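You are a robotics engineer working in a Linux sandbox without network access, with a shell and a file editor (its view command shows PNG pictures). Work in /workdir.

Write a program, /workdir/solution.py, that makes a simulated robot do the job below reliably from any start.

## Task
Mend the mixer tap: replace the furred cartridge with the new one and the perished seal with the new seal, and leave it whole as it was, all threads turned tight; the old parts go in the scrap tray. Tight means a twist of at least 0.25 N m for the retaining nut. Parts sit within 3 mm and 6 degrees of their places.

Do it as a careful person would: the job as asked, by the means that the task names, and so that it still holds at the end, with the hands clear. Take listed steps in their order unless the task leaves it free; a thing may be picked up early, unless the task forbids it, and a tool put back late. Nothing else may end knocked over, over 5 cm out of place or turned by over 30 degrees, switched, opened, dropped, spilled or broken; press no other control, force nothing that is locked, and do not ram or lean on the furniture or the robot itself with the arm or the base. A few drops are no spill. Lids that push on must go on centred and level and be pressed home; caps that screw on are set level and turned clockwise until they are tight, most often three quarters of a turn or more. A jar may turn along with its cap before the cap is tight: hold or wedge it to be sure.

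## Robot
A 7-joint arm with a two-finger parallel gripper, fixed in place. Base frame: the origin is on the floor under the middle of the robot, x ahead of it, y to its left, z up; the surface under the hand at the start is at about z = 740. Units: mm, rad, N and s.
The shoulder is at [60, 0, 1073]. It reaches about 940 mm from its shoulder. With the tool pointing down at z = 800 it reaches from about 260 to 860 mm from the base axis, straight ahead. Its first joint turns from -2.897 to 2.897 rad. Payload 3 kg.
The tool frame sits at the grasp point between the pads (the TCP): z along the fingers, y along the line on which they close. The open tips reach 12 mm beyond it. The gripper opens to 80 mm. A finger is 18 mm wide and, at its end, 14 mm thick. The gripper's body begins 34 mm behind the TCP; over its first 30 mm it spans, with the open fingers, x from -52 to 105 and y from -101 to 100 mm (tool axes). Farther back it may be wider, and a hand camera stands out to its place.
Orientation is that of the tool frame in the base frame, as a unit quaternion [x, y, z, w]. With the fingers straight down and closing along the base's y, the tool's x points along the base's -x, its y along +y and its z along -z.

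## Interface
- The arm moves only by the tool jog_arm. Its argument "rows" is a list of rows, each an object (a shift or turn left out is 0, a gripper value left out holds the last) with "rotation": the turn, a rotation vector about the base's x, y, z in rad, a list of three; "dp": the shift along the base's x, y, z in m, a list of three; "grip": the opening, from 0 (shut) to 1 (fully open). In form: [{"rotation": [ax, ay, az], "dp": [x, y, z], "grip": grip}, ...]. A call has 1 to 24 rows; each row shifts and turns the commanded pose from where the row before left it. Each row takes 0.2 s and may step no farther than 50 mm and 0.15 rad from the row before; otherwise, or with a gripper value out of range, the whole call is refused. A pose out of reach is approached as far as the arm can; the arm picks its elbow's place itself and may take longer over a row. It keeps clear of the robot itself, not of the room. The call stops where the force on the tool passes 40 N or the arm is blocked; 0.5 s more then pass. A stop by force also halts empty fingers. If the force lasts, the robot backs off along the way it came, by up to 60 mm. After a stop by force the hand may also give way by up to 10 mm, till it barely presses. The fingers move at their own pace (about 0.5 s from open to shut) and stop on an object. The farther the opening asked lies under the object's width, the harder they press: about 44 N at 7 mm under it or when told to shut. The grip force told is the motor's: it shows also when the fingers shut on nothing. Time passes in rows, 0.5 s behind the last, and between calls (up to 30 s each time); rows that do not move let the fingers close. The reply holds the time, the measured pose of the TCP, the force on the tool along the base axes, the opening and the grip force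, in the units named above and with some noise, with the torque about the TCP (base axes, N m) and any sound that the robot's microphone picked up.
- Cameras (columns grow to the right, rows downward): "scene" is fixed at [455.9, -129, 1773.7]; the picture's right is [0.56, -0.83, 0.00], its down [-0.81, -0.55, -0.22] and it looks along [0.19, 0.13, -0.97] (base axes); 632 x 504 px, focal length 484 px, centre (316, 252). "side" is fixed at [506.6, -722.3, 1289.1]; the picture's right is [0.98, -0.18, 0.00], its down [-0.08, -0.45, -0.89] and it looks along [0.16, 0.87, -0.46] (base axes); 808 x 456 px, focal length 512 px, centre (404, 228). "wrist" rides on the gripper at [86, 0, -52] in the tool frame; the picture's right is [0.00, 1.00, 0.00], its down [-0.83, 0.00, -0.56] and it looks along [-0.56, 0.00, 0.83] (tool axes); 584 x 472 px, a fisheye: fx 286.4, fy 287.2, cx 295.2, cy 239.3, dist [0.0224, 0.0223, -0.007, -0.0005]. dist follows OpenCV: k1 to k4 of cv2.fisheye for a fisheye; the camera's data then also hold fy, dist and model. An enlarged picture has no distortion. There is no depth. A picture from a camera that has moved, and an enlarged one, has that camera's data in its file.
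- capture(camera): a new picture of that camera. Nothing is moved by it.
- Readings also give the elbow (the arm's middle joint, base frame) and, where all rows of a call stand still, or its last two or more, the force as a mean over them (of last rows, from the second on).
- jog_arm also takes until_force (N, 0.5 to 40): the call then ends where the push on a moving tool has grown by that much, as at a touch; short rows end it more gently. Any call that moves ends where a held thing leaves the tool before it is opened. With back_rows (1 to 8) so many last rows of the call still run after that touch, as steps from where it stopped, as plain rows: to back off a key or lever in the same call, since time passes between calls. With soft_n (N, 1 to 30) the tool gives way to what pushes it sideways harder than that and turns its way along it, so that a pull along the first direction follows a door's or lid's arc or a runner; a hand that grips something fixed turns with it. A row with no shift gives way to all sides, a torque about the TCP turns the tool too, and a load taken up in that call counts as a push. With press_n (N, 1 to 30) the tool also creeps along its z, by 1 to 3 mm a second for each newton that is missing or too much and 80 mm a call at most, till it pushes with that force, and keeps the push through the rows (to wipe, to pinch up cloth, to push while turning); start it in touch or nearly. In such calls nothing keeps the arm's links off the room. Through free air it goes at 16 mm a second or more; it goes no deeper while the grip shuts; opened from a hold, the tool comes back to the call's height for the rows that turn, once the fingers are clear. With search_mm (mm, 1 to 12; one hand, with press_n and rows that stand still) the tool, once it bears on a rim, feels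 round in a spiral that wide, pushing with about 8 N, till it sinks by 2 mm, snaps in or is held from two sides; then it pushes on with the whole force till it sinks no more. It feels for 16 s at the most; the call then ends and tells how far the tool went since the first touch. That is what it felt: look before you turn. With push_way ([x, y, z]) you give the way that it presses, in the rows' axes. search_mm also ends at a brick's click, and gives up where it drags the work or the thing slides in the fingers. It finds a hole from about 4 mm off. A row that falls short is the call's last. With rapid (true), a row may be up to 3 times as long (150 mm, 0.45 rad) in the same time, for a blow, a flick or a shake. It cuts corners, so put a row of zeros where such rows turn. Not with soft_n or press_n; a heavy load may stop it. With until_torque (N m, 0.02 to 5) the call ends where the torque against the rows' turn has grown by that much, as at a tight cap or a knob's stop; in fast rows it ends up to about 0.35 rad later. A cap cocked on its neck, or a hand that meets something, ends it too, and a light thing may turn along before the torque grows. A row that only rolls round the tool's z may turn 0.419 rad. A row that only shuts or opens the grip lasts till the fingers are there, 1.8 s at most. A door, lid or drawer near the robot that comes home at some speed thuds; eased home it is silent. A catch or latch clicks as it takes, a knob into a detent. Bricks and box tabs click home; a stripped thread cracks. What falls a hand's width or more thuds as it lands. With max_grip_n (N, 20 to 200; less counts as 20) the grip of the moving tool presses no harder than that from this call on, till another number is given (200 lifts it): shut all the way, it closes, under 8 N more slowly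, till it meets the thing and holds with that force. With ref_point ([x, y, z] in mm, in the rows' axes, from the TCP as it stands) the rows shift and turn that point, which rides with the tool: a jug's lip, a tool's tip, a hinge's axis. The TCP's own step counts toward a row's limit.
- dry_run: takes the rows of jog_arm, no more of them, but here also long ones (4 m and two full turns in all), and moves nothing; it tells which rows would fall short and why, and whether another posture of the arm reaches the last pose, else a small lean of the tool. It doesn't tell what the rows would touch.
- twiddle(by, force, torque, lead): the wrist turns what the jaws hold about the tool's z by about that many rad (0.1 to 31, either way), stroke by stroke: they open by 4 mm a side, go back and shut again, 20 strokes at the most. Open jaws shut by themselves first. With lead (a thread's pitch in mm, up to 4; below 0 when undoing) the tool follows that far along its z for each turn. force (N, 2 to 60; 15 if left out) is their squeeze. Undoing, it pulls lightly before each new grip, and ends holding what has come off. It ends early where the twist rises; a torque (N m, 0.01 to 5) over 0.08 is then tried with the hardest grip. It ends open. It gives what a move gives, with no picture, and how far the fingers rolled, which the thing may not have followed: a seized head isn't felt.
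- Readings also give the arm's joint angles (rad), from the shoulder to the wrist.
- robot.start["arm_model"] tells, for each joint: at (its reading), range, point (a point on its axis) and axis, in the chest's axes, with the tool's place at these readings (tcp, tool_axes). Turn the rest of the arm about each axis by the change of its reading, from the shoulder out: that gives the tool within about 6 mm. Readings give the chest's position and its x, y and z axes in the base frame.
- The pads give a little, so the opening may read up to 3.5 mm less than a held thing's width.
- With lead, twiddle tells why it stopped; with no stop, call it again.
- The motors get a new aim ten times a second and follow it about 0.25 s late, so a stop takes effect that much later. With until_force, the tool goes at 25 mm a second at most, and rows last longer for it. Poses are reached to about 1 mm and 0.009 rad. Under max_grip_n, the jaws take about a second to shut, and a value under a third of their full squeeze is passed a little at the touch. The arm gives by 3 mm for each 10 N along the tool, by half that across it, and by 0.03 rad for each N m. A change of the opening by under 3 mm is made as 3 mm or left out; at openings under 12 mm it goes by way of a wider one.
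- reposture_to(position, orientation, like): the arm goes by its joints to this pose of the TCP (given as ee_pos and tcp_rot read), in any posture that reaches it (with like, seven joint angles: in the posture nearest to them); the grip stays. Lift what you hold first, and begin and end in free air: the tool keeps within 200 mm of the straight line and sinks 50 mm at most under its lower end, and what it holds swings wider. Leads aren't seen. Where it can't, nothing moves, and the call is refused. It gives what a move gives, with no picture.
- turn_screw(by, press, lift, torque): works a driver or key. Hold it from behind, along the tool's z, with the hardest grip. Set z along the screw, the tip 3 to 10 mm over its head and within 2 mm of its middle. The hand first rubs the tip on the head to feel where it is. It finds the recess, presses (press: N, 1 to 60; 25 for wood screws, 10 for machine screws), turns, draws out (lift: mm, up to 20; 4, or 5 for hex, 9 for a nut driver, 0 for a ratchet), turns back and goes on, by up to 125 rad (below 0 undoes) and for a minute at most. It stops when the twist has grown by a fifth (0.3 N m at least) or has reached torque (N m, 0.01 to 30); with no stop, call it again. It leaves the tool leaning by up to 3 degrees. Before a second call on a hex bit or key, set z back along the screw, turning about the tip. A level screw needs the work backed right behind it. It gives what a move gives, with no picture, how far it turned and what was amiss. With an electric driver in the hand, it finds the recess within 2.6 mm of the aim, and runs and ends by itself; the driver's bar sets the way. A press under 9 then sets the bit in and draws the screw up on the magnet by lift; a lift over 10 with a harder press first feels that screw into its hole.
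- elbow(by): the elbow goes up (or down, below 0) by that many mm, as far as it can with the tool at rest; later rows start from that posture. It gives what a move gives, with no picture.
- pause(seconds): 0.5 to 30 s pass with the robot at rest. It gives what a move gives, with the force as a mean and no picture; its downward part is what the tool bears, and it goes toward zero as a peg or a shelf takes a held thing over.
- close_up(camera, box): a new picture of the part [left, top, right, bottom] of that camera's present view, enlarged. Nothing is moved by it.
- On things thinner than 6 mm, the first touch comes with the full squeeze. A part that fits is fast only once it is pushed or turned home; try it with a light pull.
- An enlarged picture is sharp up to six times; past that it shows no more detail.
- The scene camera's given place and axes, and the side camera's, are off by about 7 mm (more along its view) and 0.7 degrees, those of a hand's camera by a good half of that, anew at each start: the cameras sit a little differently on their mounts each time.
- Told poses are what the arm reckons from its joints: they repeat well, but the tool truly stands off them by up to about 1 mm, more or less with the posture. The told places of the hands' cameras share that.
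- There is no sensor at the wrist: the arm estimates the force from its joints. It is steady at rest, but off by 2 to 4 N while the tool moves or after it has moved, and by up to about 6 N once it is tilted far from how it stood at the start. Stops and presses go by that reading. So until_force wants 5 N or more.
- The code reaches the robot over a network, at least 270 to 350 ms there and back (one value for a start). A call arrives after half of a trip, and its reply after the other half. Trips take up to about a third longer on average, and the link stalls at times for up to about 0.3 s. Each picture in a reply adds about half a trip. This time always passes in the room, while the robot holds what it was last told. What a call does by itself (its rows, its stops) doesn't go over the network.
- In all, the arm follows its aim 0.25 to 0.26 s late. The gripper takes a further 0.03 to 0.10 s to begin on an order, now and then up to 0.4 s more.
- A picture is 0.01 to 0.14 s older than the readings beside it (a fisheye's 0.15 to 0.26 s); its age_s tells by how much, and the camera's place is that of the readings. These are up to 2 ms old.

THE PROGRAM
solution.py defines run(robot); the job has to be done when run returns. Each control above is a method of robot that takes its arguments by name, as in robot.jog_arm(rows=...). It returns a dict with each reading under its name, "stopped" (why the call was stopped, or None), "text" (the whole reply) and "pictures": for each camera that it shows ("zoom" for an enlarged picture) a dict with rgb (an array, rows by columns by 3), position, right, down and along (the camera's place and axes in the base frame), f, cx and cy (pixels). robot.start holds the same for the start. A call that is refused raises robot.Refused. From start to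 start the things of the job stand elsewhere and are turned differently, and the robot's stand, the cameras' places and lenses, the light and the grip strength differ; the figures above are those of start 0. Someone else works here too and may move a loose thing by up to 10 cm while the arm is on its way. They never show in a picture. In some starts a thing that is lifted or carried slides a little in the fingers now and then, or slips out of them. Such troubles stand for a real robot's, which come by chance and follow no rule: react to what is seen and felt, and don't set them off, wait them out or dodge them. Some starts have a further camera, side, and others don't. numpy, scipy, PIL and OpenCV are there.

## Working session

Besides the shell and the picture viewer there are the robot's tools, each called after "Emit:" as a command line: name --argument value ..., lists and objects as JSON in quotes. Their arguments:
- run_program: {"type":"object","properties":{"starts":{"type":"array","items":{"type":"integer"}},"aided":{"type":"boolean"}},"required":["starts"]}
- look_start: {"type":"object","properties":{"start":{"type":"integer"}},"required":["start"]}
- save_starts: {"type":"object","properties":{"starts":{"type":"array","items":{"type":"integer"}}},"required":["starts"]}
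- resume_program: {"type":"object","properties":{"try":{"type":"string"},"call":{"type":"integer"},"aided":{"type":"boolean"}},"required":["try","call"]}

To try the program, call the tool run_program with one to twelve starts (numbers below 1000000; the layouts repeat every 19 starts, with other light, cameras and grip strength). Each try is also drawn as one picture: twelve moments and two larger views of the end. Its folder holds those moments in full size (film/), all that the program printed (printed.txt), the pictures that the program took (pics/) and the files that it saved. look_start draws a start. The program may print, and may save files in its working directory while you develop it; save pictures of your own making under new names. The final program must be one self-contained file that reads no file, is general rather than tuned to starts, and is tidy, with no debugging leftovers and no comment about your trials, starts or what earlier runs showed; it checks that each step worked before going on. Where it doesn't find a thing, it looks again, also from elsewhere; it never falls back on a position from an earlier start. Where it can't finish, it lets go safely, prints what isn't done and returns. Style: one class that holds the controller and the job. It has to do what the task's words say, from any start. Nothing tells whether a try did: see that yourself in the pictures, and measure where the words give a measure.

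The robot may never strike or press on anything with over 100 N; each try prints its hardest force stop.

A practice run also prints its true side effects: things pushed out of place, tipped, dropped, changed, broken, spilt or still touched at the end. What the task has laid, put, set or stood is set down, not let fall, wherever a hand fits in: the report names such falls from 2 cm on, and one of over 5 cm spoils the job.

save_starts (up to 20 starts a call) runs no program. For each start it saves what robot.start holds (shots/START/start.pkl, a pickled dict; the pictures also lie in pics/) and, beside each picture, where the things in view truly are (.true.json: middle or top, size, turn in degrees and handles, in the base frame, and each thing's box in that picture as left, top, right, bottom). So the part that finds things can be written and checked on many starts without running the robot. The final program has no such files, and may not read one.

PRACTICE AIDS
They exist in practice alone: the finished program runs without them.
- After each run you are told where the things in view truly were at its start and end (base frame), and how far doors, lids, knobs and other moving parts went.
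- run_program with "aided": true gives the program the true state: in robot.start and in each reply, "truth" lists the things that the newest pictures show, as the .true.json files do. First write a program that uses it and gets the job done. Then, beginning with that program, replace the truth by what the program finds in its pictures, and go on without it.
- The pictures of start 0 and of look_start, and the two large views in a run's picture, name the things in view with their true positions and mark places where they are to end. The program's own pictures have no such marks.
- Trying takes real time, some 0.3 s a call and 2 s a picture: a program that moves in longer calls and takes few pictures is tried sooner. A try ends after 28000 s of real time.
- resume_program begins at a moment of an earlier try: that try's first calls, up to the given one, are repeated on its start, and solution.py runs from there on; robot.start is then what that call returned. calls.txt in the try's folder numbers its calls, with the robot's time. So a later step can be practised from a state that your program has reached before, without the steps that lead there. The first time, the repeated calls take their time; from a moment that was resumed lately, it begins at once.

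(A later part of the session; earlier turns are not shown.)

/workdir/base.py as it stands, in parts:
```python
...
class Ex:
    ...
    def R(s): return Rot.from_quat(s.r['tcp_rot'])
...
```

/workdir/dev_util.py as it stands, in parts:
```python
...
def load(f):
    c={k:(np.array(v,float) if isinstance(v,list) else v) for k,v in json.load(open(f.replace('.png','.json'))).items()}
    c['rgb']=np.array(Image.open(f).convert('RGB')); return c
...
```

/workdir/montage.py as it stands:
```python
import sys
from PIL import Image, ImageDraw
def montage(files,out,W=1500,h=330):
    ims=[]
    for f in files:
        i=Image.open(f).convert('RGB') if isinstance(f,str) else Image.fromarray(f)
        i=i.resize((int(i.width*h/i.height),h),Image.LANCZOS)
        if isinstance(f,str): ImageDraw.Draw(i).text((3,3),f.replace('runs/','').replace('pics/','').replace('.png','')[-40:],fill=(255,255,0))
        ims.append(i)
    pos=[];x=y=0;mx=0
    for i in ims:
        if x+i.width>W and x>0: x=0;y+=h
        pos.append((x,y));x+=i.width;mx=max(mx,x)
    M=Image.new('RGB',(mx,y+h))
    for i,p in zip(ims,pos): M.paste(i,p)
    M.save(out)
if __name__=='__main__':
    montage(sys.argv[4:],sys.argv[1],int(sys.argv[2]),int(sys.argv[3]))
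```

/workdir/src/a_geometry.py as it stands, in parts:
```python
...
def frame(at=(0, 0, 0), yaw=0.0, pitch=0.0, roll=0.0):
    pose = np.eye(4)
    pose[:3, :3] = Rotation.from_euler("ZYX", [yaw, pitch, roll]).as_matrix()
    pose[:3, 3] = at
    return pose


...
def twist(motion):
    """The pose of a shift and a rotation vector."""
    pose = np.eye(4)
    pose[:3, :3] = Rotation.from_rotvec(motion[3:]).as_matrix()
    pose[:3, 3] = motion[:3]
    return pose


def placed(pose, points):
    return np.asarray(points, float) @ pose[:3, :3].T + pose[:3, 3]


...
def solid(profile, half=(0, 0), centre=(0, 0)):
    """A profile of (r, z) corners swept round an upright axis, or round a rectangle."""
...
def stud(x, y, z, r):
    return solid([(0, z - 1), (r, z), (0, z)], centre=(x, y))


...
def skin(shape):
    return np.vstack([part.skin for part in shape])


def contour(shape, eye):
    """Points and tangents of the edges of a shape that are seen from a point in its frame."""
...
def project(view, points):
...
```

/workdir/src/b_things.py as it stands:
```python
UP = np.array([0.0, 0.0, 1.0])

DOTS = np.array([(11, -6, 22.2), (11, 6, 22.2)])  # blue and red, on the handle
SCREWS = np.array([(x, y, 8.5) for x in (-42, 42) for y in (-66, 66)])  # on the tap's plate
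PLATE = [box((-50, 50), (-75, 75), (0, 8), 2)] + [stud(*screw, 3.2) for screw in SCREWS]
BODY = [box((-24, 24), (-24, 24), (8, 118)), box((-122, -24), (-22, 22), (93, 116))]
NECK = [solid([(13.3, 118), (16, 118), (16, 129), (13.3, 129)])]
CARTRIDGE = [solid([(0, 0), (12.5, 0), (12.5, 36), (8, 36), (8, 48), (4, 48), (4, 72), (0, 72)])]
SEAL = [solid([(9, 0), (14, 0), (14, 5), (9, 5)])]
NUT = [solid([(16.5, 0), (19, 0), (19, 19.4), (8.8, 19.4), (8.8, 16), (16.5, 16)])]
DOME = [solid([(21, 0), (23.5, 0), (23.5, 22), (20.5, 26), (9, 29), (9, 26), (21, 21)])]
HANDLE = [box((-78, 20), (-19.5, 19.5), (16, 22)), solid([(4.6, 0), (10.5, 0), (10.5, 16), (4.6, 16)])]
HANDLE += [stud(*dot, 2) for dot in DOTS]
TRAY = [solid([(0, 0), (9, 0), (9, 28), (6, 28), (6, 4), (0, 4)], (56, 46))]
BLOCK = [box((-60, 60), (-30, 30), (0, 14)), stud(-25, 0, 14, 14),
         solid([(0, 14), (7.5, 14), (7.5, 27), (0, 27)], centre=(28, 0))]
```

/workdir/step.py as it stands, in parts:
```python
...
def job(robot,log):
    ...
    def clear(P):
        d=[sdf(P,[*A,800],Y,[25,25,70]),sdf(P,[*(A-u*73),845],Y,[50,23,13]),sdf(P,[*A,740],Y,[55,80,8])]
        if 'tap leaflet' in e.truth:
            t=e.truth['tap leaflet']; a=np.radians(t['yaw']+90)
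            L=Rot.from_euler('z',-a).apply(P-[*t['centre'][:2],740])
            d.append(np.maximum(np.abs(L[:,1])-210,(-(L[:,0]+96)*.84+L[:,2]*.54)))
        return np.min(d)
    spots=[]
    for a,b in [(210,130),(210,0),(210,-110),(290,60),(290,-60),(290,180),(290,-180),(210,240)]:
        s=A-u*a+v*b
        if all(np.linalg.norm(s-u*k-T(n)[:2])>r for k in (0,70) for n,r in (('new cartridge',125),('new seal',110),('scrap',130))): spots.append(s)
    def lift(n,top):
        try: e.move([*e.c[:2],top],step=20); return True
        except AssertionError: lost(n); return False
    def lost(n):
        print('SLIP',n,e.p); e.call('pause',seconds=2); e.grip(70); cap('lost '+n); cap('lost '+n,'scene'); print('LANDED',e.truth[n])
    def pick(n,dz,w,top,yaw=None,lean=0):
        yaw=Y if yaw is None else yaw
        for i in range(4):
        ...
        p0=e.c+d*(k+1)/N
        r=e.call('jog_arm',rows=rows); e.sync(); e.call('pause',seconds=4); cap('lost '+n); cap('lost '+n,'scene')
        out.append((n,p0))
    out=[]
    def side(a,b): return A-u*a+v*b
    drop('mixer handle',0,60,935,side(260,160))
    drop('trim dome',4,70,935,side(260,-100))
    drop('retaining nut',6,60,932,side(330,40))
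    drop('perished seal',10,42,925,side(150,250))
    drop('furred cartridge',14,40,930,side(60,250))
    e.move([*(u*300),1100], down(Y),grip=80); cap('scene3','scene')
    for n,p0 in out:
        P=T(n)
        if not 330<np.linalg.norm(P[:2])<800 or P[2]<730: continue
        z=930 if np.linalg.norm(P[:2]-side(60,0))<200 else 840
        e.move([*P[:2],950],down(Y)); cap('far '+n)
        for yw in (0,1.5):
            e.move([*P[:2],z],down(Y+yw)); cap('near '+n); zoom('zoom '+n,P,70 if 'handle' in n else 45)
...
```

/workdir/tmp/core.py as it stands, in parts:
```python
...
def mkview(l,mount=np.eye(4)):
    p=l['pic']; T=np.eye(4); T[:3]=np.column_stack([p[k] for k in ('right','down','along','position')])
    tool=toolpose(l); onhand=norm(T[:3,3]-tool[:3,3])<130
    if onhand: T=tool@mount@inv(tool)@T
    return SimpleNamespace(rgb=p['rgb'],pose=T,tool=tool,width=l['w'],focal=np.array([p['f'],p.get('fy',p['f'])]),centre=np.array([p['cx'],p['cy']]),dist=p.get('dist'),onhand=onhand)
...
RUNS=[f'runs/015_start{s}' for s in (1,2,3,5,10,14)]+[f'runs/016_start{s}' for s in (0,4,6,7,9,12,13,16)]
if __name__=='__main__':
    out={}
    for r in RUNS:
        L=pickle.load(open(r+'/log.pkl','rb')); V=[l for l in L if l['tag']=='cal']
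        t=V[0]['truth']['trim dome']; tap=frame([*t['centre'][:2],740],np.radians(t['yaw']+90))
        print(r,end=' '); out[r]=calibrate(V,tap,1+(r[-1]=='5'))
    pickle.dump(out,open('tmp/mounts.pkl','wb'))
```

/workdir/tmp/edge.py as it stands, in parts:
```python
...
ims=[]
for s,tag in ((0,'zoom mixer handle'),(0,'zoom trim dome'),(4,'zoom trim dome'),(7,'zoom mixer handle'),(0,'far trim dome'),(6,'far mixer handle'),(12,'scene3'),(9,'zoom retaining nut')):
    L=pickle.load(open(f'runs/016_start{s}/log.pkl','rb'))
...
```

```bash
cd /workdir && cat > tmp/fit.py <<'E'
from core import *
def edges(view):
    fine=view.dist is None and view.focal[0]>700
    r,g,b=np.moveaxis(np.log(cv2.GaussianBlur(view.rgb.astype(np.float32),(0,0),1.3 if fine else .8)+25),2,0)
    layers=np.dstack([(r+g+b)/3,(r-g)/2,(g-b)/2])
    gx,gy=cv2.Sobel(layers,-1,1,0),cv2.Sobel(layers,-1,0,1)
    k=(gx**2+gy**2).argmax(2)[...,None]
    gx,gy=(np.take_along_axis(g,k,2)[...,0]*2500 for g in (gx,gy))
    noise=np.median(np.hypot(gx,gy)[view.rgb.max(2)>8])
    v,u=np.nonzero(cv2.Canny(np.int16(gx),np.int16(gy),noise*2.6,noise*4.5,L2gradient=True))
    angle=np.arctan2(gy[v,u],gx[v,u])
    view.edges=np.c_[u,v,angle]; return view
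def trace(shape,pose,view):
    lines=contour(shape,placed(inv(pose),view.pose[:3,3]))
    points=placed(pose,lines[:,:3]); px=project(view,points)
    al=project(view,placed(pose,lines[:,:3]+.1*lines[:,3:]))-px
    slope=np.stack([project(view,points+s)-px for s in np.eye(3)],-1)
    return points,px,np.arctan2(al[:,1],al[:,0])+np.pi/2,slope
def match(shape,pose,view,tol):
    P,px,ang,slope=trace(shape,pose,view)
    scale=view.focal[0]/norm(pose[:3,3]-view.pose[:3,3]); t=max(tol*scale,1.0)
    key=lambda p,a:np.c_[p/t,np.cos(2*a)*1.5,np.sin(2*a)*1.5]
    e=view.edges; e=e[((e[:,:2]>px.min(0)-3*t)&(e[:,:2]<px.max(0)+3*t)).all(1)]
    if len(e)==0: e=view.edges
    d,i=cKDTree(key(e[:,:2],e[:,2])).query(key(px,ang))
    n=np.c_[np.cos(ang),np.sin(ang)]
    miss=((e[i,:2]-px)*n).sum(1)/scale; J=np.einsum('ni,nij->nj',n,slope)/scale
    return P,np.exp(-d**2/2),miss,J
def refine(shape,views,pose,slack,tols=(2.5,2,1.5,1,1,.7,.5,.5)):
    total=np.zeros(6); mid=placed(pose,skin(shape).mean(0))
    for tol in tols:
        H=np.diag(1/np.square(slack)); g=-H@total; W=[]
        for v in views:
            P,w,miss,J=match(shape,pose,v,tol); J=np.c_[J,np.cross(P-mid,J)]; W.append(w)
            H=H+J.T@(J*w[:,None])/tol**2/10; g=g+J.T@(w*miss)/tol**2/10
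        s=np.linalg.solve(H,g); total+=s
        pose=frame(mid)@twist(s)@frame(-mid)@pose; mid=mid+s[:3]
    return pose,np.concatenate(W).mean()
def draw(shape,pose,view,o=None,c=(0,255,0)):
    o=view.rgb.copy() if o is None else o
    for u,v in trace(shape,pose,view)[1]: cv2.circle(o,(int(u*16),int(v*16)),14,c,-1,cv2.LINE_AA,4)
    return o
SH={'mixer handle':HANDLE,'trim dome':DOME,'retaining nut':NUT,'perished seal':SEAL,'new seal':SEAL,'furred cartridge':CARTRIDGE,'new cartridge':CARTRIDGE}
def initial(n,t,views):
    shape=SH[n]; S=skin(shape); c=(S.min(0)+S.max(0))/2; tilt=np.radians(t['tilt']); best=[]
    for yaw in (np.arange(0,6.28,.2) if t['tilt'] not in (0,180) or 'handle' in n else [0]):
        for k in ([dict(pitch=-tilt)] if not('handle' in n and 40<t['tilt']<100) else [dict(roll=tilt),dict(roll=-tilt)]):
            T=frame(t['centre'],yaw,**k)@frame(-c)
            best.append((np.mean([match(shape,T,v,2.5)[1].mean() for v in views]),len(best),T))
    return max((refine(shape,views,b[2],[5,5,5,.2,.2,.2]) for b in sorted(best)[-3:]),key=lambda x:x[1])
if __name__=='__main__':
    M=pickle.load(open('tmp/mounts.pkl','rb')); D=[]
    for r in RUNS[6:]:
        L=pickle.load(open(r+'/log.pkl','rb'))
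        for n in SH:
            ls=[l for l in L if l['tag']=='zoom '+n]
            if not ls or ls[0]['truth'][n]['centre'][2]>800: continue
            views=[edges(mkview(l,M[r][0])) for l in ls]; t=ls[-1]['truth'][n]
            T,s=initial(n,t,views); S=skin(SH[n]); c=(S.min(0)+S.max(0))/2
            print(r[5:],n,t['tilt'],round(s,2),placed(T,c)-t['centre'],np.degrees(np.arccos(T[2,2])).round(1))
            D.append((r,n,views,T,s))
    pickle.dump(D,open('tmp/zooms.pkl','wb'))
E
time python3 tmp/fit.py | sort -k2,3
```

```text
016_start0 furred cartridge 0 0.74 [-0.64  0.17  1.  ] 0.2
016_start16 furred cartridge 85 0.72 [-1.07 -0.88  0.79] 83.2
016_start4 furred cartridge 0 0.78 [0.8 0.4 1.5] 0.2
016_start6 furred cartridge 75 0.68 [ 1.24 -0.79  1.24] 74.1
016_start7 furred cartridge 90 0.68 [-0.83  0.36  0.62] 88.9
016_start0 mixer handle 13 0.77 [-1.07 -0.55 -0.93] 13.7
016_start12 mixer handle 180 0.69 [0.86 1.23 0.32] 179.2
016_start13 mixer handle 180 0.69 [-0.81  0.96 -0.74] 179.1
016_start16 mixer handle 180 0.66 [-0.71  0.45 -0.15] 179.4
016_start4 mixer handle 13 0.75 [ 0.81  0.41 -0.76] 13.1
016_start6 mixer handle 61 0.7 [ 1.45 -0.29 -0.35] 63.6
016_start7 mixer handle 180 0.58 [-0.36 -0.17 -0.59] 179.0
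016_start9 mixer handle 13 0.75 [-0.2   0.38 -0.51] 13.7
016_start0 perished seal 0 0.83 [-1.05 -0.33  1.28] 0.7
016_start12 perished seal 0 0.8 [-0.11  0.95  2.67] 2.3
016_start16 perished seal 0 0.74 [-0.77 -0.11  0.39] 0.9
016_start4 perished seal 0 0.82 [1.2  0.94 1.62] 2.6
016_start6 perished seal 180 0.8 [ 0.54 -1.    0.55] 177.8
016_start7 perished seal 0 0.8 [-0.3  -0.22  1.79] 1.1
016_start9 perished seal 0 0.84 [-0.96  0.05  0.72] 1.0
016_start0 retaining nut 0 0.82 [-1.28 -0.57  1.36] 0.2
016_start12 retaining nut 0 0.79 [0.91 1.11 1.99] 0.4
016_start13 retaining nut 0 0.8 [-0.94 -0.23  1.58] 0.6
016_start16 retaining nut 0 0.79 [-0.19 -0.33  0.81] 1.4
016_start4 retaining nut 0 0.8 [ 1.74 -0.09  1.53] 0.4
016_start6 retaining nut 90 0.7 [ 0.77 -0.43  1.81] 89.4
016_start9 retaining nut 0 0.79 [-0.87 -0.37  0.66] 0.5
016_start0 trim dome 0 0.72 [-0.9  -0.6   2.51] 1.3
016_start12 trim dome 0 0.72 [0.44 1.14 2.93] 1.3
016_start13 trim dome 180 0.77 [-1.62 -0.07 -0.44] 179.7
016_start16 trim dome 180 0.78 [-1.24 -0.44  0.06] 179.3
016_start4 trim dome 180 0.83 [ 0.88  0.31 -0.1 ] 179.8
016_start6 trim dome 0 0.75 [ 1.1  -0.87  2.58] 1.1
016_start7 trim dome 134 0.59 [-0.78 -0.05  0.18] 132.9
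016_start9 trim dome 0 0.74 [-0.62 -0.06  2.24] 1.3
real	0m10.227s
user	0m9.609s
sys	0m0.880s
```

```bash
cd /workdir && cat > tmp/prof.py <<'E'
from fit import *
import fit
M=pickle.load(open('tmp/mounts.pkl','rb')); D=pickle.load(open('tmp/zooms.pkl','rb'))
def cart(p): a,b,c,d,e,f,g=p; return [solid([(0,g),(a,g),(a,b),(c,b),(c,d),(e,d),(e,f),(0,f)])]
def seal(p): a,b,c=p; return [solid([(a,0),(b,0),(b,c),(a,c)])]
def nut(p): a,b,c,d,e=p; return [solid([(a,0),(b,0),(b,c),(d,c),(d,e),(a,e)])]
def dome(p): a,b,c,d,e,f,g,h,i=p; return [solid([(a,0),(b,0),(b,c),(d,e),(f,g),(f,h),(a,i)])]
def handle(p): a,b,c,d,e,f,g,h,i=p; return [box((a,b),(-c,c),(d,e)),solid([(f,0),(g,0),(g,d),(f,d)]),stud(h,6,e+.2,i),stud(h,-6,e+.2,i)]
for key,mk,p in (('cartridge',cart,[12.5,36,8,48,4,72,0]),('seal',seal,[9,14,5]),('nut',nut,[16.5,19,19.4,8.8,16]),('dome',dome,[21,23.5,22,20.5,26,9,29,26,21]),('handle',handle,[-78,20,19.5,16,22,4.6,10.5,11,2])):
    S=[[d[2],d[3],d[0]] for d in D if key in d[1]]; p=np.array(p,float)
    for tol in (1,1,.7,.7,.5,.5,.4,.3,.3,.3):
        sh=mk(p); alt=[mk(p+np.eye(len(p))[i]*1e-4) for i in range(len(p))]
        rims=np.vstack([q.rims for q in sh]); dr=np.stack([(np.vstack([q.rims for q in a])[:,:3]-rims[:,:3])/1e-4 if sum(len(q.rims) for q in a)==len(rims) else 0*rims[:,:3] for a in alt],-1); tree=cKDTree(rims[:,:3])
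        H=np.eye(len(p))*1; g=np.zeros(len(p)); sc=[]
        if key=='cartridge': H[-1,-1]=1e6
        for s in S:
            s[1],q=refine(sh,s[0],s[1],[5,5,5,.2,.2,.2],(tol,tol)); sc.append(q)
            A=[];b=[]
            for v in s[0]:
                P,w,miss,J=match(sh,s[1],v,tol); i=tree.query(placed(inv(s[1]),P))[1]
                A.append(np.c_[np.einsum('ni,nik->nk',J@s[1][:3,:3],dr[i]),J,np.cross(P-s[1][:3,3],J)]*np.sqrt(w)[:,None]); b.append(miss*np.sqrt(w))
            A=np.vstack(A);b=np.concatenate(b); n=len(p)
            Q=A[:,n:]; X=np.linalg.solve(Q.T@Q+np.eye(6)*.1,Q.T@np.c_[A[:,:n],b]); R=np.c_[A[:,:n],b]-Q@X
            H+=R[:,:n].T@R[:,:n]; g+=R[:,:n].T@R[:,n]
        p+=np.linalg.solve(H,g)
    print(key,p,np.mean(sc).round(2),'lowest',np.array([placed(s[1],skin(sh))[:,2].min()-M[s[2]][1][2,3] for s in S]))
    ims=[draw(sh,s[1],s[0][0]) for s in S[:3]]; pickle.dump(ims,open(f'tmp/{key}.pkl','wb'))
montage(sum([pickle.load(open(f'tmp/{k}.pkl','rb'))[1:3] for k in ('cartridge','nut','dome','handle')],[]),'tmp/m1.png',2000,500)
E
time python3 tmp/prof.py
```

```text
cartridge [12.42 34.45  8.4  46.74  3.94 69.57  0.  ] 0.68 lowest [2.08 2.27 1.58 1.63 1.26]
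seal [ 8.97 13.76  3.81] 0.78 lowest [ 1.68  1.62 -0.07  1.98  0.21  5.84  0.02]
nut [16.86 19.26 19.01  9.1  15.47] 0.72 lowest [1.36 0.84 0.68 0.04 1.49 1.2  0.28]
dome [20.85 23.33 22.29 20.94 26.7   9.55 27.77 22.64 20.75] 0.73 lowest [ 2.27  0.49  1.08  0.33  1.56  2.26  1.01 14.2 ]
handle [-77.52  19.64  18.99  15.22  21.41   4.47  11.21  11.25   1.93] 0.69 lowest [-0.96 -0.59 -0.74 -0.06 -1.11  0.02 -0.48 -0.59]
real	0m11.267s
user	0m11.315s
sys	0m0.144s
```

View /workdir/tmp/m1.png

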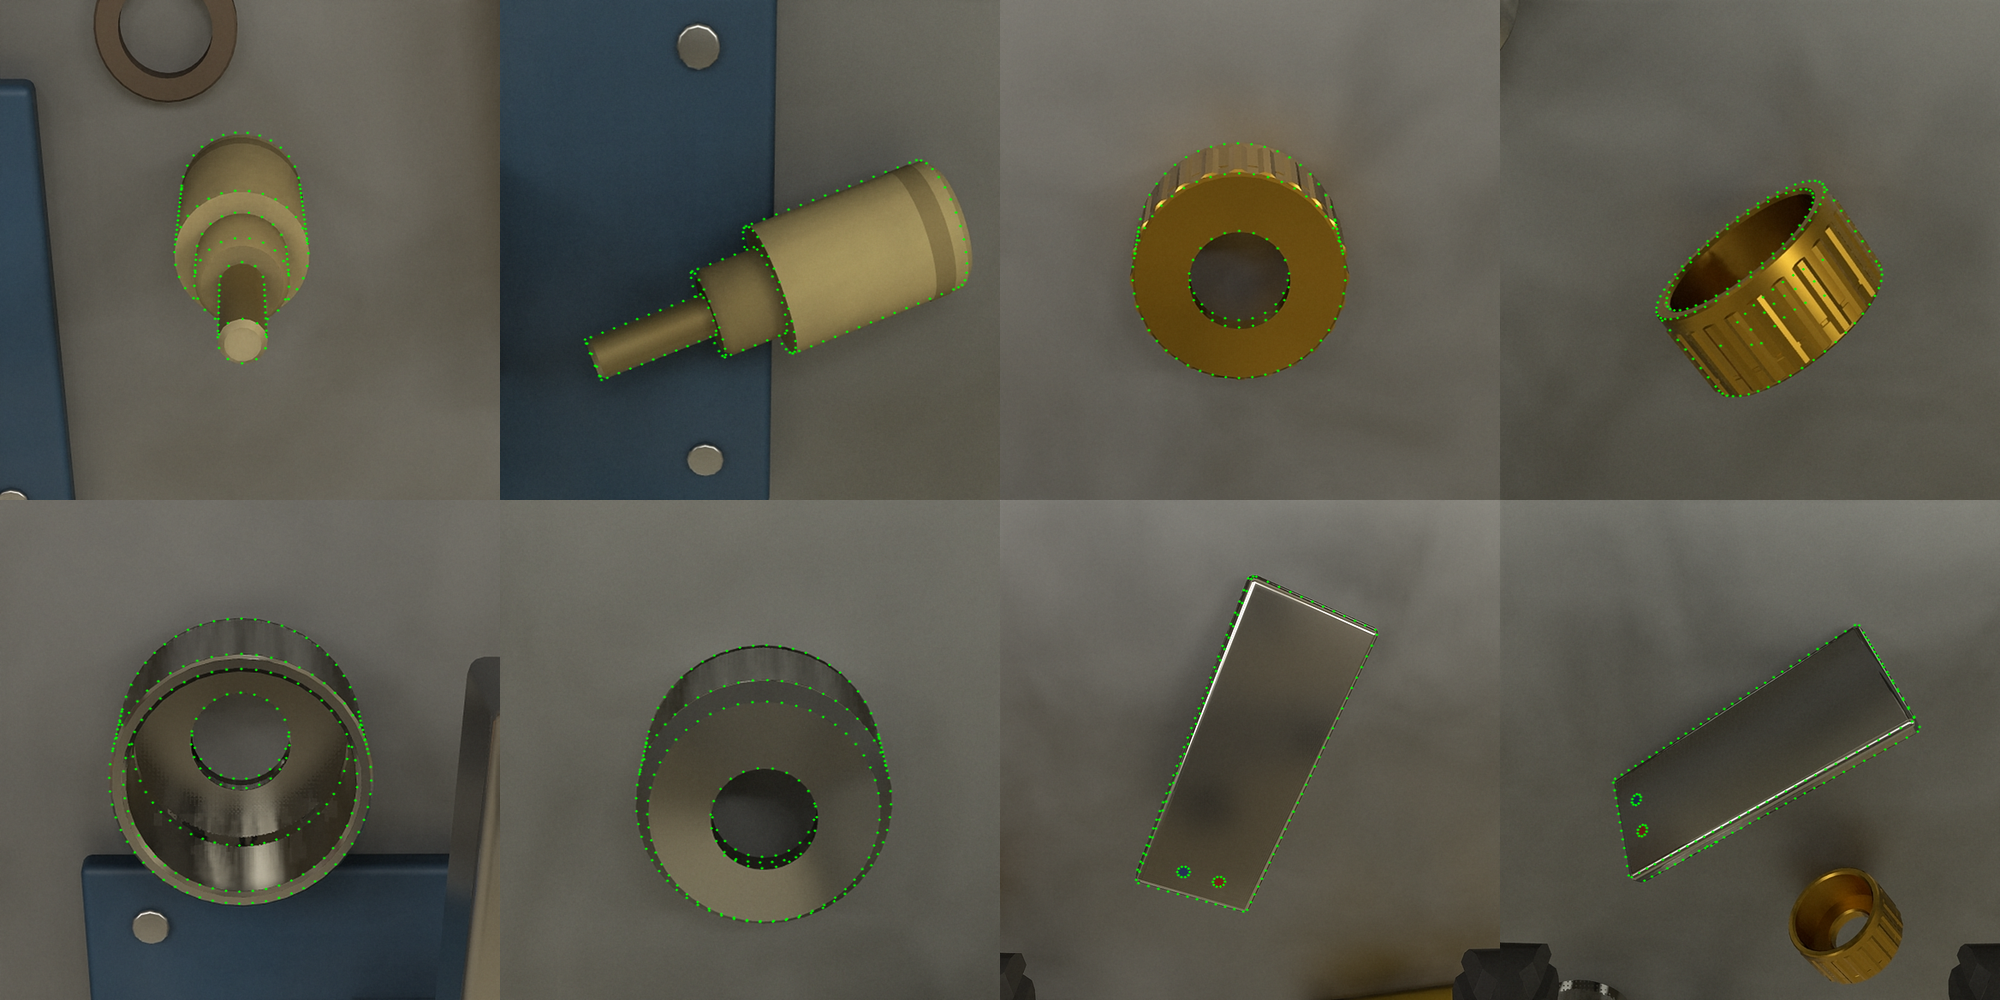

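```bash
cd /workdir && cat > src/b_things.py <<'E'
UP = np.array([0.0, 0.0, 1.0])

DOTS = np.array([(11.2, -6, 22.2), (11.2, 6, 22.2)])  # blue and red, on the handle
SCREWS = np.array([(x, y, 8.5) for x in (-42, 42) for y in (-66, 66)])  # on the tap's plate
PLATE = [box((-54, 54), (-78, 78), (0, 8), 2)] + [stud(*screw, 3.7) for screw in SCREWS]
BODY = [box((-24, 24), (-24, 24), (8, 118)), box((-122, -24), (-22, 22), (93, 116))]
NECK = [solid([(13.3, 118), (16, 118), (16, 129), (13.3, 129)])]
CARTRIDGE = [solid([(0, 0), (11, 0), (12.4, 1.5), (12.4, 36), (8.4, 36), (8.4, 48.2),
                    (4, 48.2), (4, 71.2), (0, 72)])]
SEAL = [solid([(9, 0.6), (13.8, 0.6), (13.8, 4.4), (9, 4.4)])]
NUT = [solid([(16.9, 0.6), (19.25, 0.6), (19.25, 19.6), (9.1, 19.6), (9.1, 16), (16.9, 16)])]
DOME = [solid([(20.85, 1.2), (23.3, 1.2), (23.3, 23.5), (20.95, 27.9), (9.55, 29), (9.55, 24),
               (20.85, 22)])]
HANDLE = [box((-77.5, 19.6), (-19, 19), (15.6, 21.7)),
          solid([(4.5, 0.3), (11.2, 0.3), (11.2, 15.6), (4.5, 15.6)])] + [stud(*dot, 2) for dot in DOTS]
TRAY = [solid([(0, 0), (9, 0), (9, 28), (6, 28), (6, 4), (0, 4)], (56, 46))]
BLOCK = [box((-60, 60), (-30, 30), (0, 14)), stud(-25, 0, 14, 14),
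         solid([(0, 14), (7.5, 14), (7.5, 27), (0, 27)], centre=(28, 0))]
CARD = [box((0, 320), (-210, 210), (-3, 0))]
E
cat > tmp/ov.py <<'E'
from fit import *
M=pickle.load(open('tmp/mounts.pkl','rb')); ims=[]
def hand(w): return [box((-9,9),(s*w/2,s*(w/2+14))[::s],(-10,12)) for s in (1,-1)]+[box((-10,10),(s*w/2,s*(w/2+26))[::s],(-34,-10)) for s in (1,-1)]+[box((-24,24),(-102,102),(-60,-34))]
for r,idx in (('runs/015_start10',(1,4,5)),('runs/015_start2',(1,4,6))):
    L=pickle.load(open(r+'/log.pkl','rb')); L=[l for l in L if l['tag']!='x']
    for i in idx:
        l=L[i]; v=edges(mkview(l,M[r][0])); T=l['truth']; tap=M[r][1]
        v2=SimpleNamespace(**vars(v)); v2.focal=v.focal*1.6; v2.centre=v.centre*1.6+.3; o=cv2.resize(v.rgb,None,fx=1.6,fy=1.6,interpolation=cv2.INTER_CUBIC)
        draw(PLATE+BODY,tap,v2,o)
        for n,sh in (('scrap tray',TRAY),('spares block',BLOCK)):
            if n in T: draw(sh,frame([*T[n]['centre'][:2],740],np.radians(T[n]['yaw'])),v2,o)
        t=T['tap leaflet']; C=frame([*t['centre'][:2],740],np.radians(t['yaw']+90)); P=C@frame([-96,0,2],0,-np.radians(55))
        draw(CARD,P,v2,o,(255,0,0)); draw(hand(80),v.tool,v2,o,(0,255,255)); ims.append(o)
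montage(ims[:2]+ims[3:5],'tmp/m1.png',1900,755)
E
python3 tmp/ov.py
```

```text
Traceback (most recent call last):
  File "/workdir/tmp/ov.py", line 12, in <module>
    t=T['tap leaflet']; C=frame([*t['centre'][:2],740],np.radians(t['yaw']+90)); P=C@frame([-96,0,2],0,-np.radians(55))
      ~^^^^^^^^^^^^^^^
KeyError: 'tap leaflet'
```

View /workdir/tmp/m1.png

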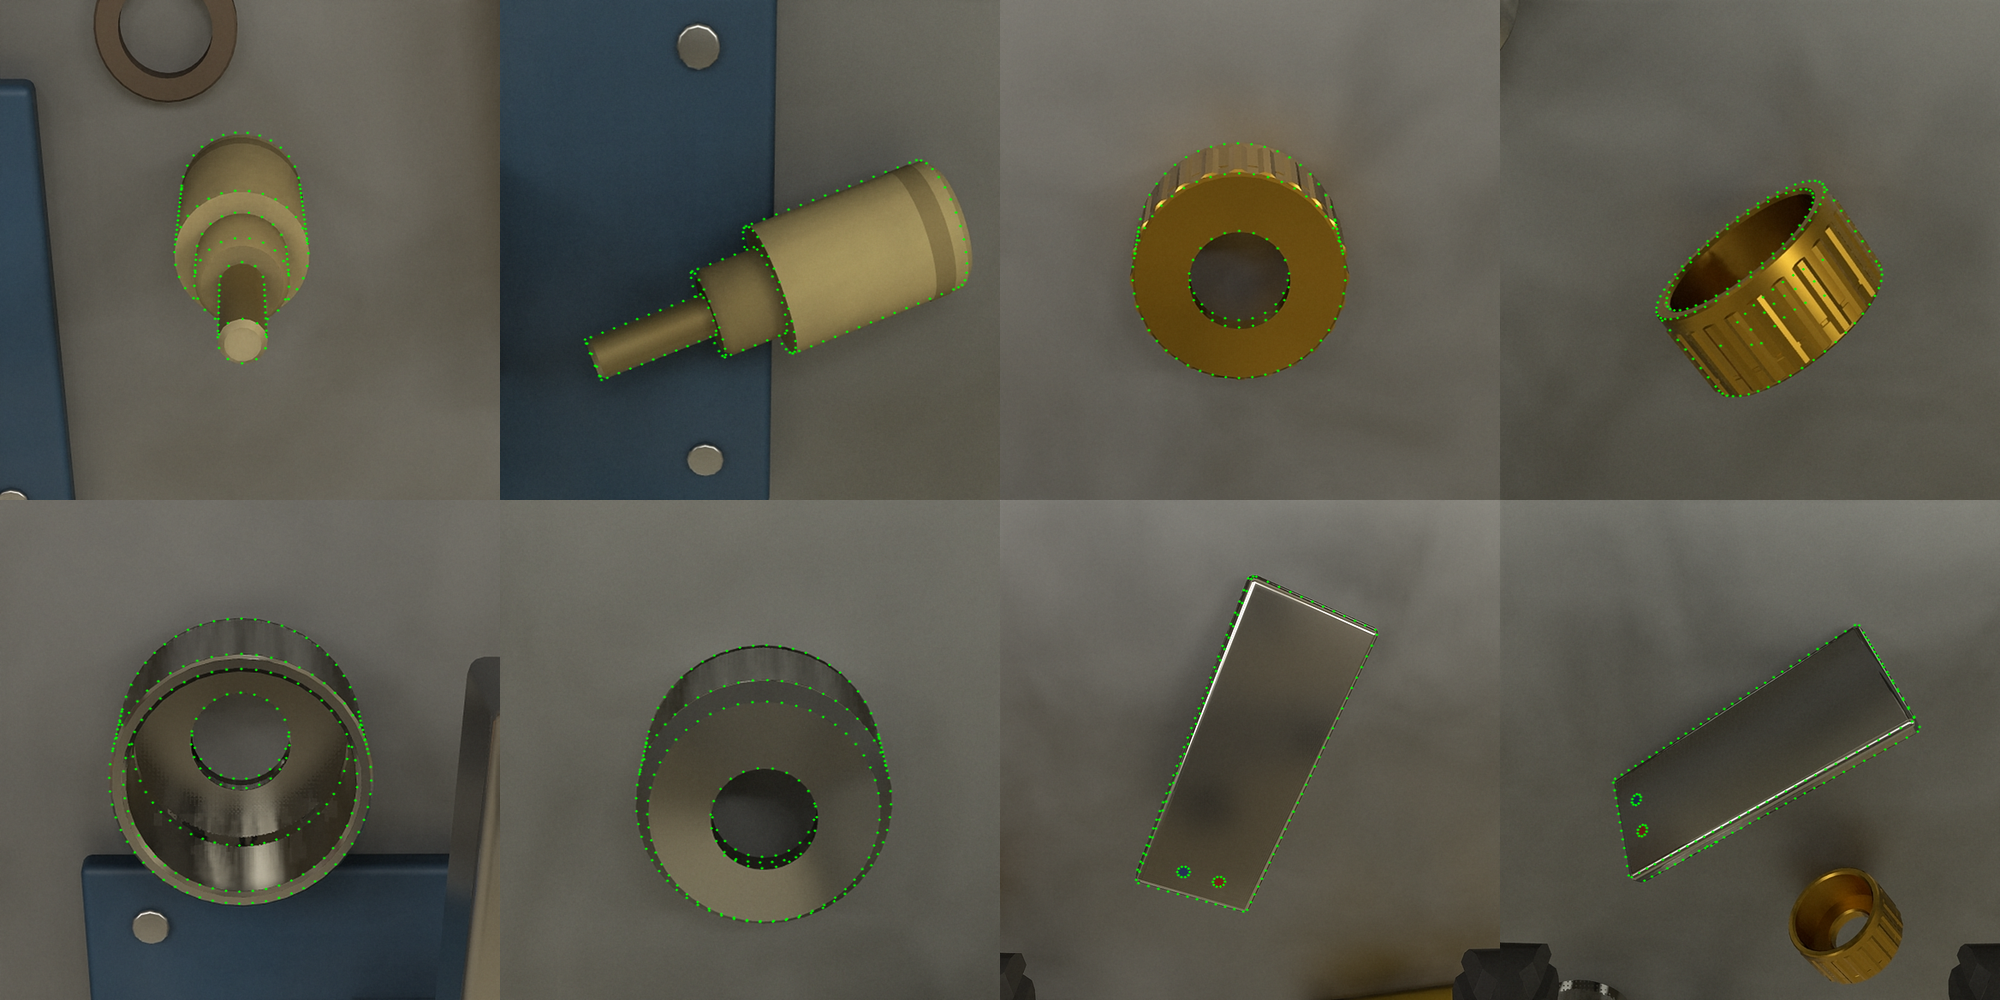

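```bash
cd /workdir && sed -i "s/T=l\['truth'\]/T={**L[-1]['truth'],**L[9]['truth']}/" tmp/ov.py && rm tmp/m1.png && python3 tmp/ov.py
```

```text
(no output)
```

View /workdir/tmp/m1.png

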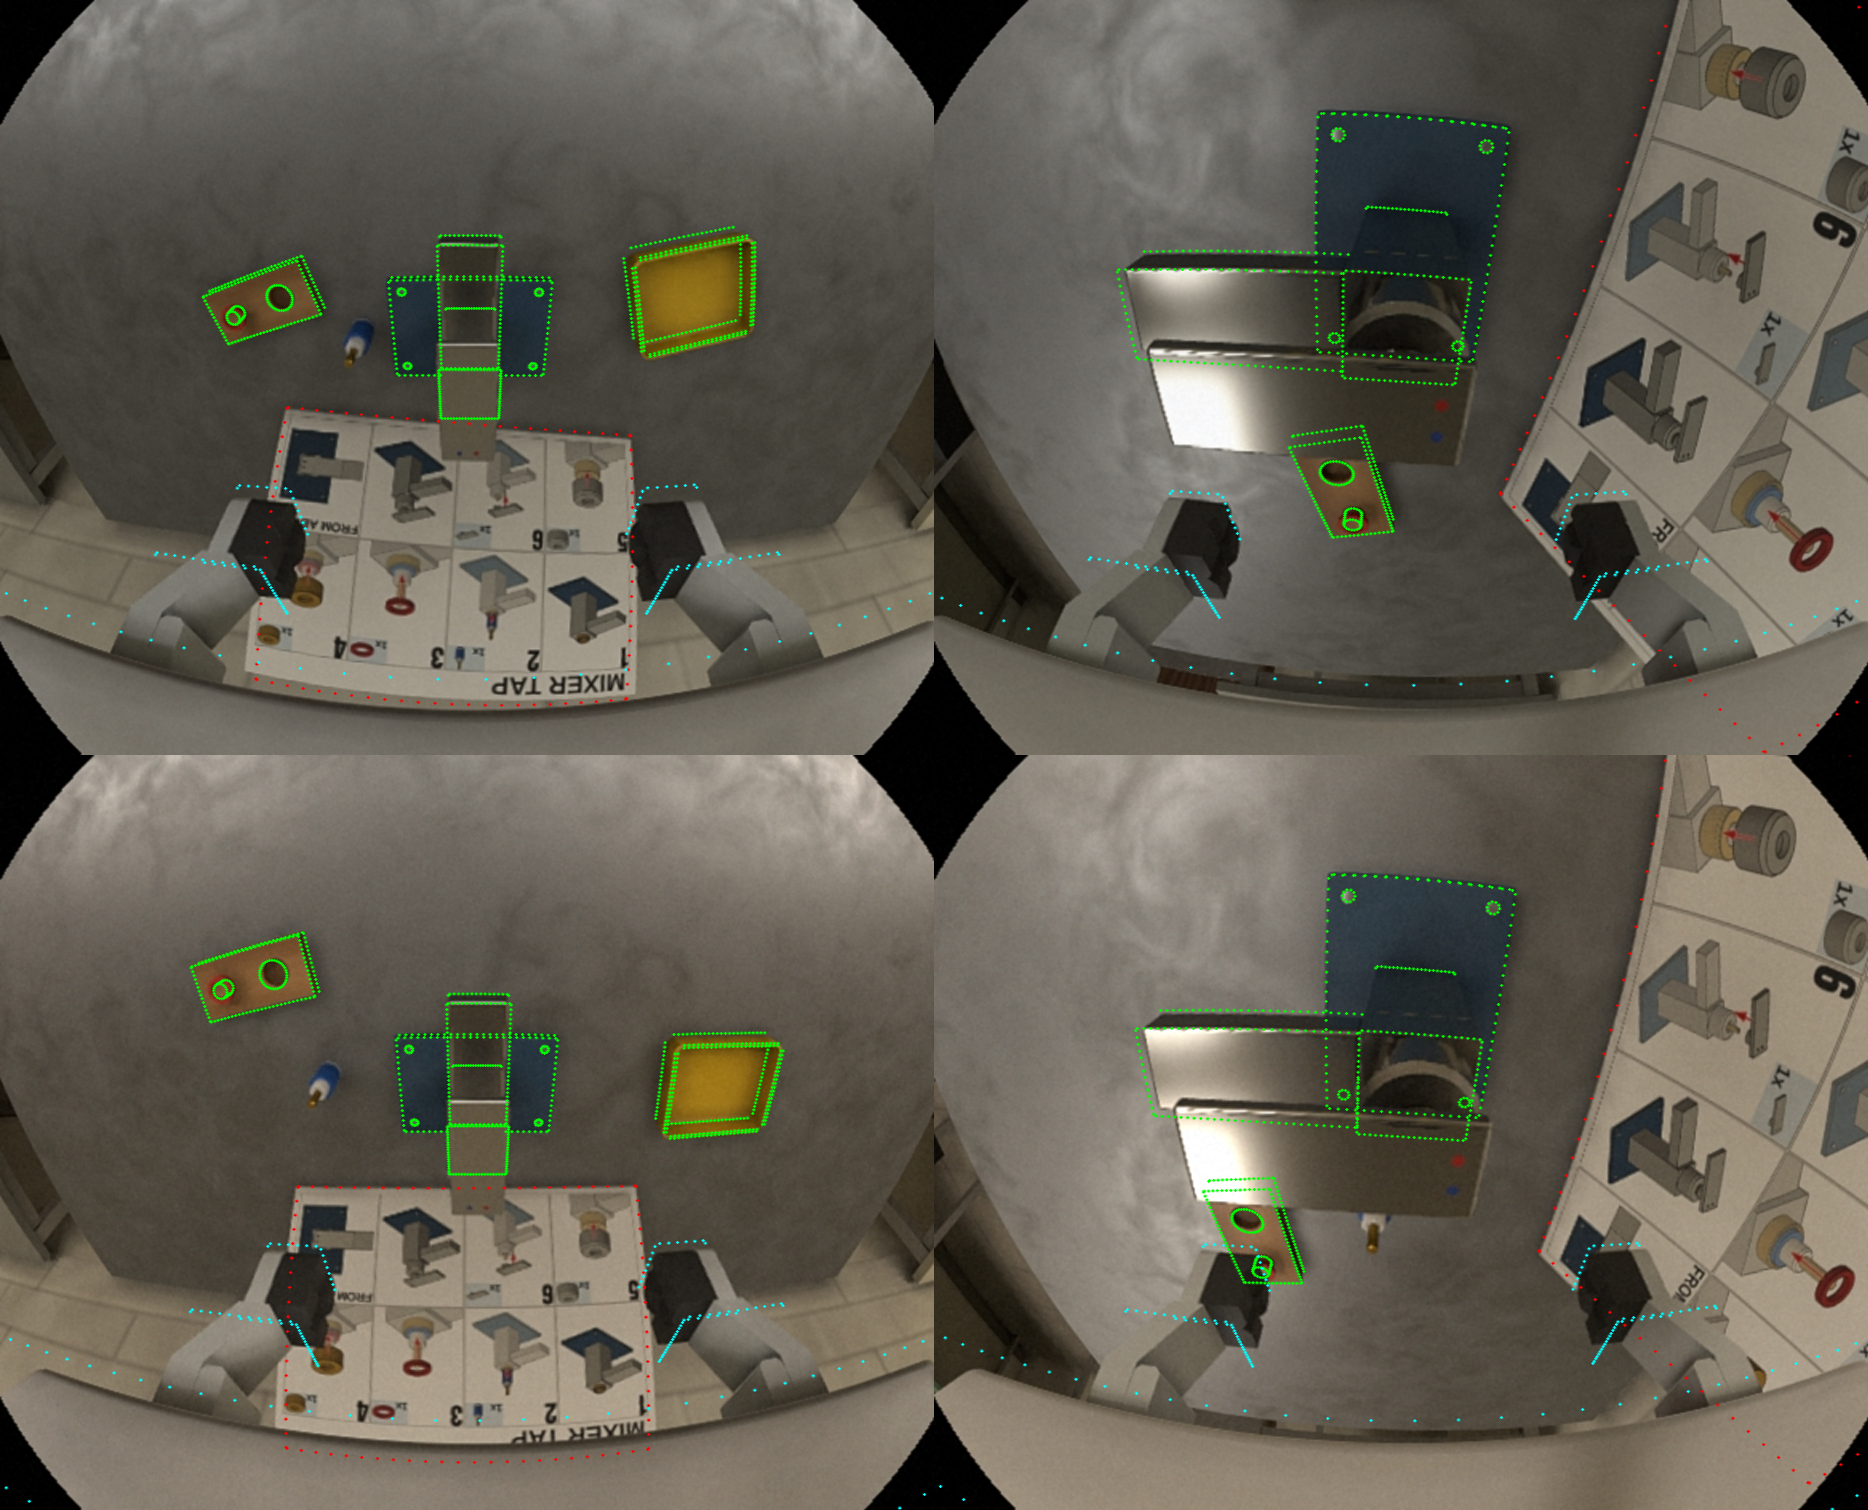

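```bash
cd /workdir && cat > tmp/prof2.py <<'E'
from fit import *
M=pickle.load(open('tmp/mounts.pkl','rb'))
data=[]
for r in RUNS[:6]+RUNS[8:10]:
    L=pickle.load(open(r+'/log.pkl','rb')); T={}
    for l in L[::-1]: T.update(l['truth'])
    data.append((r,T,[(l['tag'],edges(mkview(l,M[r][0])),l['truth']) for l in L if l['tag'] in('over','cal','held perished seal','put perished seal','look new seal','look furred cartridge','fitted new seal','look new cartridge')]))
def card(p): return [box((0,p[0]),(-210,210),(-2,0))]
for r,T,V in data:
    t=T['tap leaflet']; C=frame([*t['centre'][:2],740],np.radians(t['yaw']+90)); best=[]
    for a in range(55,72,1):
      for x in (-96,-93,-90):
        ln=263/np.sin(np.radians(a)); P=C@frame([x,0,2],0,-np.radians(a))
        best.append((np.mean([match(card([ln]),P,v,2)[1].mean() for g,v,_ in V[:5]]).round(2),a,x,ln.round()))
    print(r,max(best),placed(inv(M[r][1]),C[:3,3]))
def scan(name,mk,p,items,steps):
    p=np.array(p,float)
    def sc(p,tol):
        sh=mk(p); return np.mean([match(sh,T,v,tol)[1].mean() for T,v in items])
    for tol,st in steps:
        for i in range(len(p)):
            p[i]+=max((sc(p+np.eye(len(p))[i]*d*st,tol),d*st) for d in (-2,-1,0,1,2))[1]
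    print(name,p,sc(p,1))
scan('body',lambda p:[box((-p[0],p[0]),(-p[0],p[0]),(8,p[1])),box((p[2],-24),(-p[3],p[3]),(p[4],p[5]))],[24,118,-120,21,93,116],[(M[r][1],v) for r,T,V in data[:5] for g,v,_ in V[2:5]+[x for x in V if 'look' in x[0]]],((1.5,1),(1,.5)))
scan('plate',lambda p:[box((-p[0],p[0]),(-p[1],p[1]),(0,p[2]),2)],[54,78,8],[(M[r][1],v) for r,T,V in data[:5] for g,v,_ in V[2:6]],((1,.5),(1,.25)))
def tp(t): return frame([*t['centre'][:2],740.5],np.radians(t['yaw']))
scan('tray',lambda p:[solid([(0,0),(p[0],0),(p[1],p[2]),(p[3],p[2]),(p[4],4),(0,4)],(52,42))],[9,13,28,10,6],[(tp(t['scrap tray']),v) for r,T,V in data[:6] for g,v,t in V[1:3]+[x for x in V if 'perished' in x[0]] if 'scrap tray' in t],((1.5,1),(1,.5)))
scan('block',lambda p:[box((-60,60),(-30,30),(0,p[0])),stud(p[1],0,p[0],p[2]),solid([(0,p[0]),(p[3],p[0]),(p[3],27),(0,27)],centre=(p[4],0))],[14,-25,14,7.5,28],[(tp(T['spares block']),v) for r,T,V in data[:6] for g,v,t in V[1:3]+[x for x in V if 'new seal' in x[0]]],((1,.5),(1,.5)))
E
time python3 tmp/prof2.py; ls runs/00[2-9]_start0/pics/*zoom.png runs/01[0-4]_start0/pics/*zoom.png | wc -l
```

```text
runs/015_start1 (np.float64(0.35), 61, -96, np.float64(301.0)) [222.18 -18.59   1.09]
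runs/015_start2 (np.float64(0.37), 63, -96, np.float64(295.0)) [233.84 -11.51   0.76]
runs/015_start3 (np.float64(0.43), 61, -93, np.float64(301.0)) [188.76 -68.23  -0.67]
runs/015_start5 (np.float64(0.34), 60, -96, np.float64(304.0)) [225.8  -19.48  -1.12]
runs/015_start10 (np.float64(0.35), 62, -93, np.float64(298.0)) [221.12 -19.64  -1.18]
runs/015_start14 (np.float64(0.35), 60, -93, np.float64(304.0)) [250.2   68.96  -0.04]
runs/016_start6 (np.float64(0.42), 60, -93, np.float64(304.0)) [232.22 -70.36  -1.39]
runs/016_start7 (np.float64(0.4), 61, -96, np.float64(301.0)) [231.05   4.56  -0.2 ]
body [  24.   117.  -118.5   20.    92.   113.5] 0.3471346371336742
plate [55.  79.5  6.5] 0.6202124211623972
tray [11.  10.5 26.5 10.5  9. ] 0.6223543932430183
block [ 12.  -27.   13.    7.5  28. ] 0.5995693061699462
54
real	0m38.396s
user	0m38.099s
sys	0m0.588s
```

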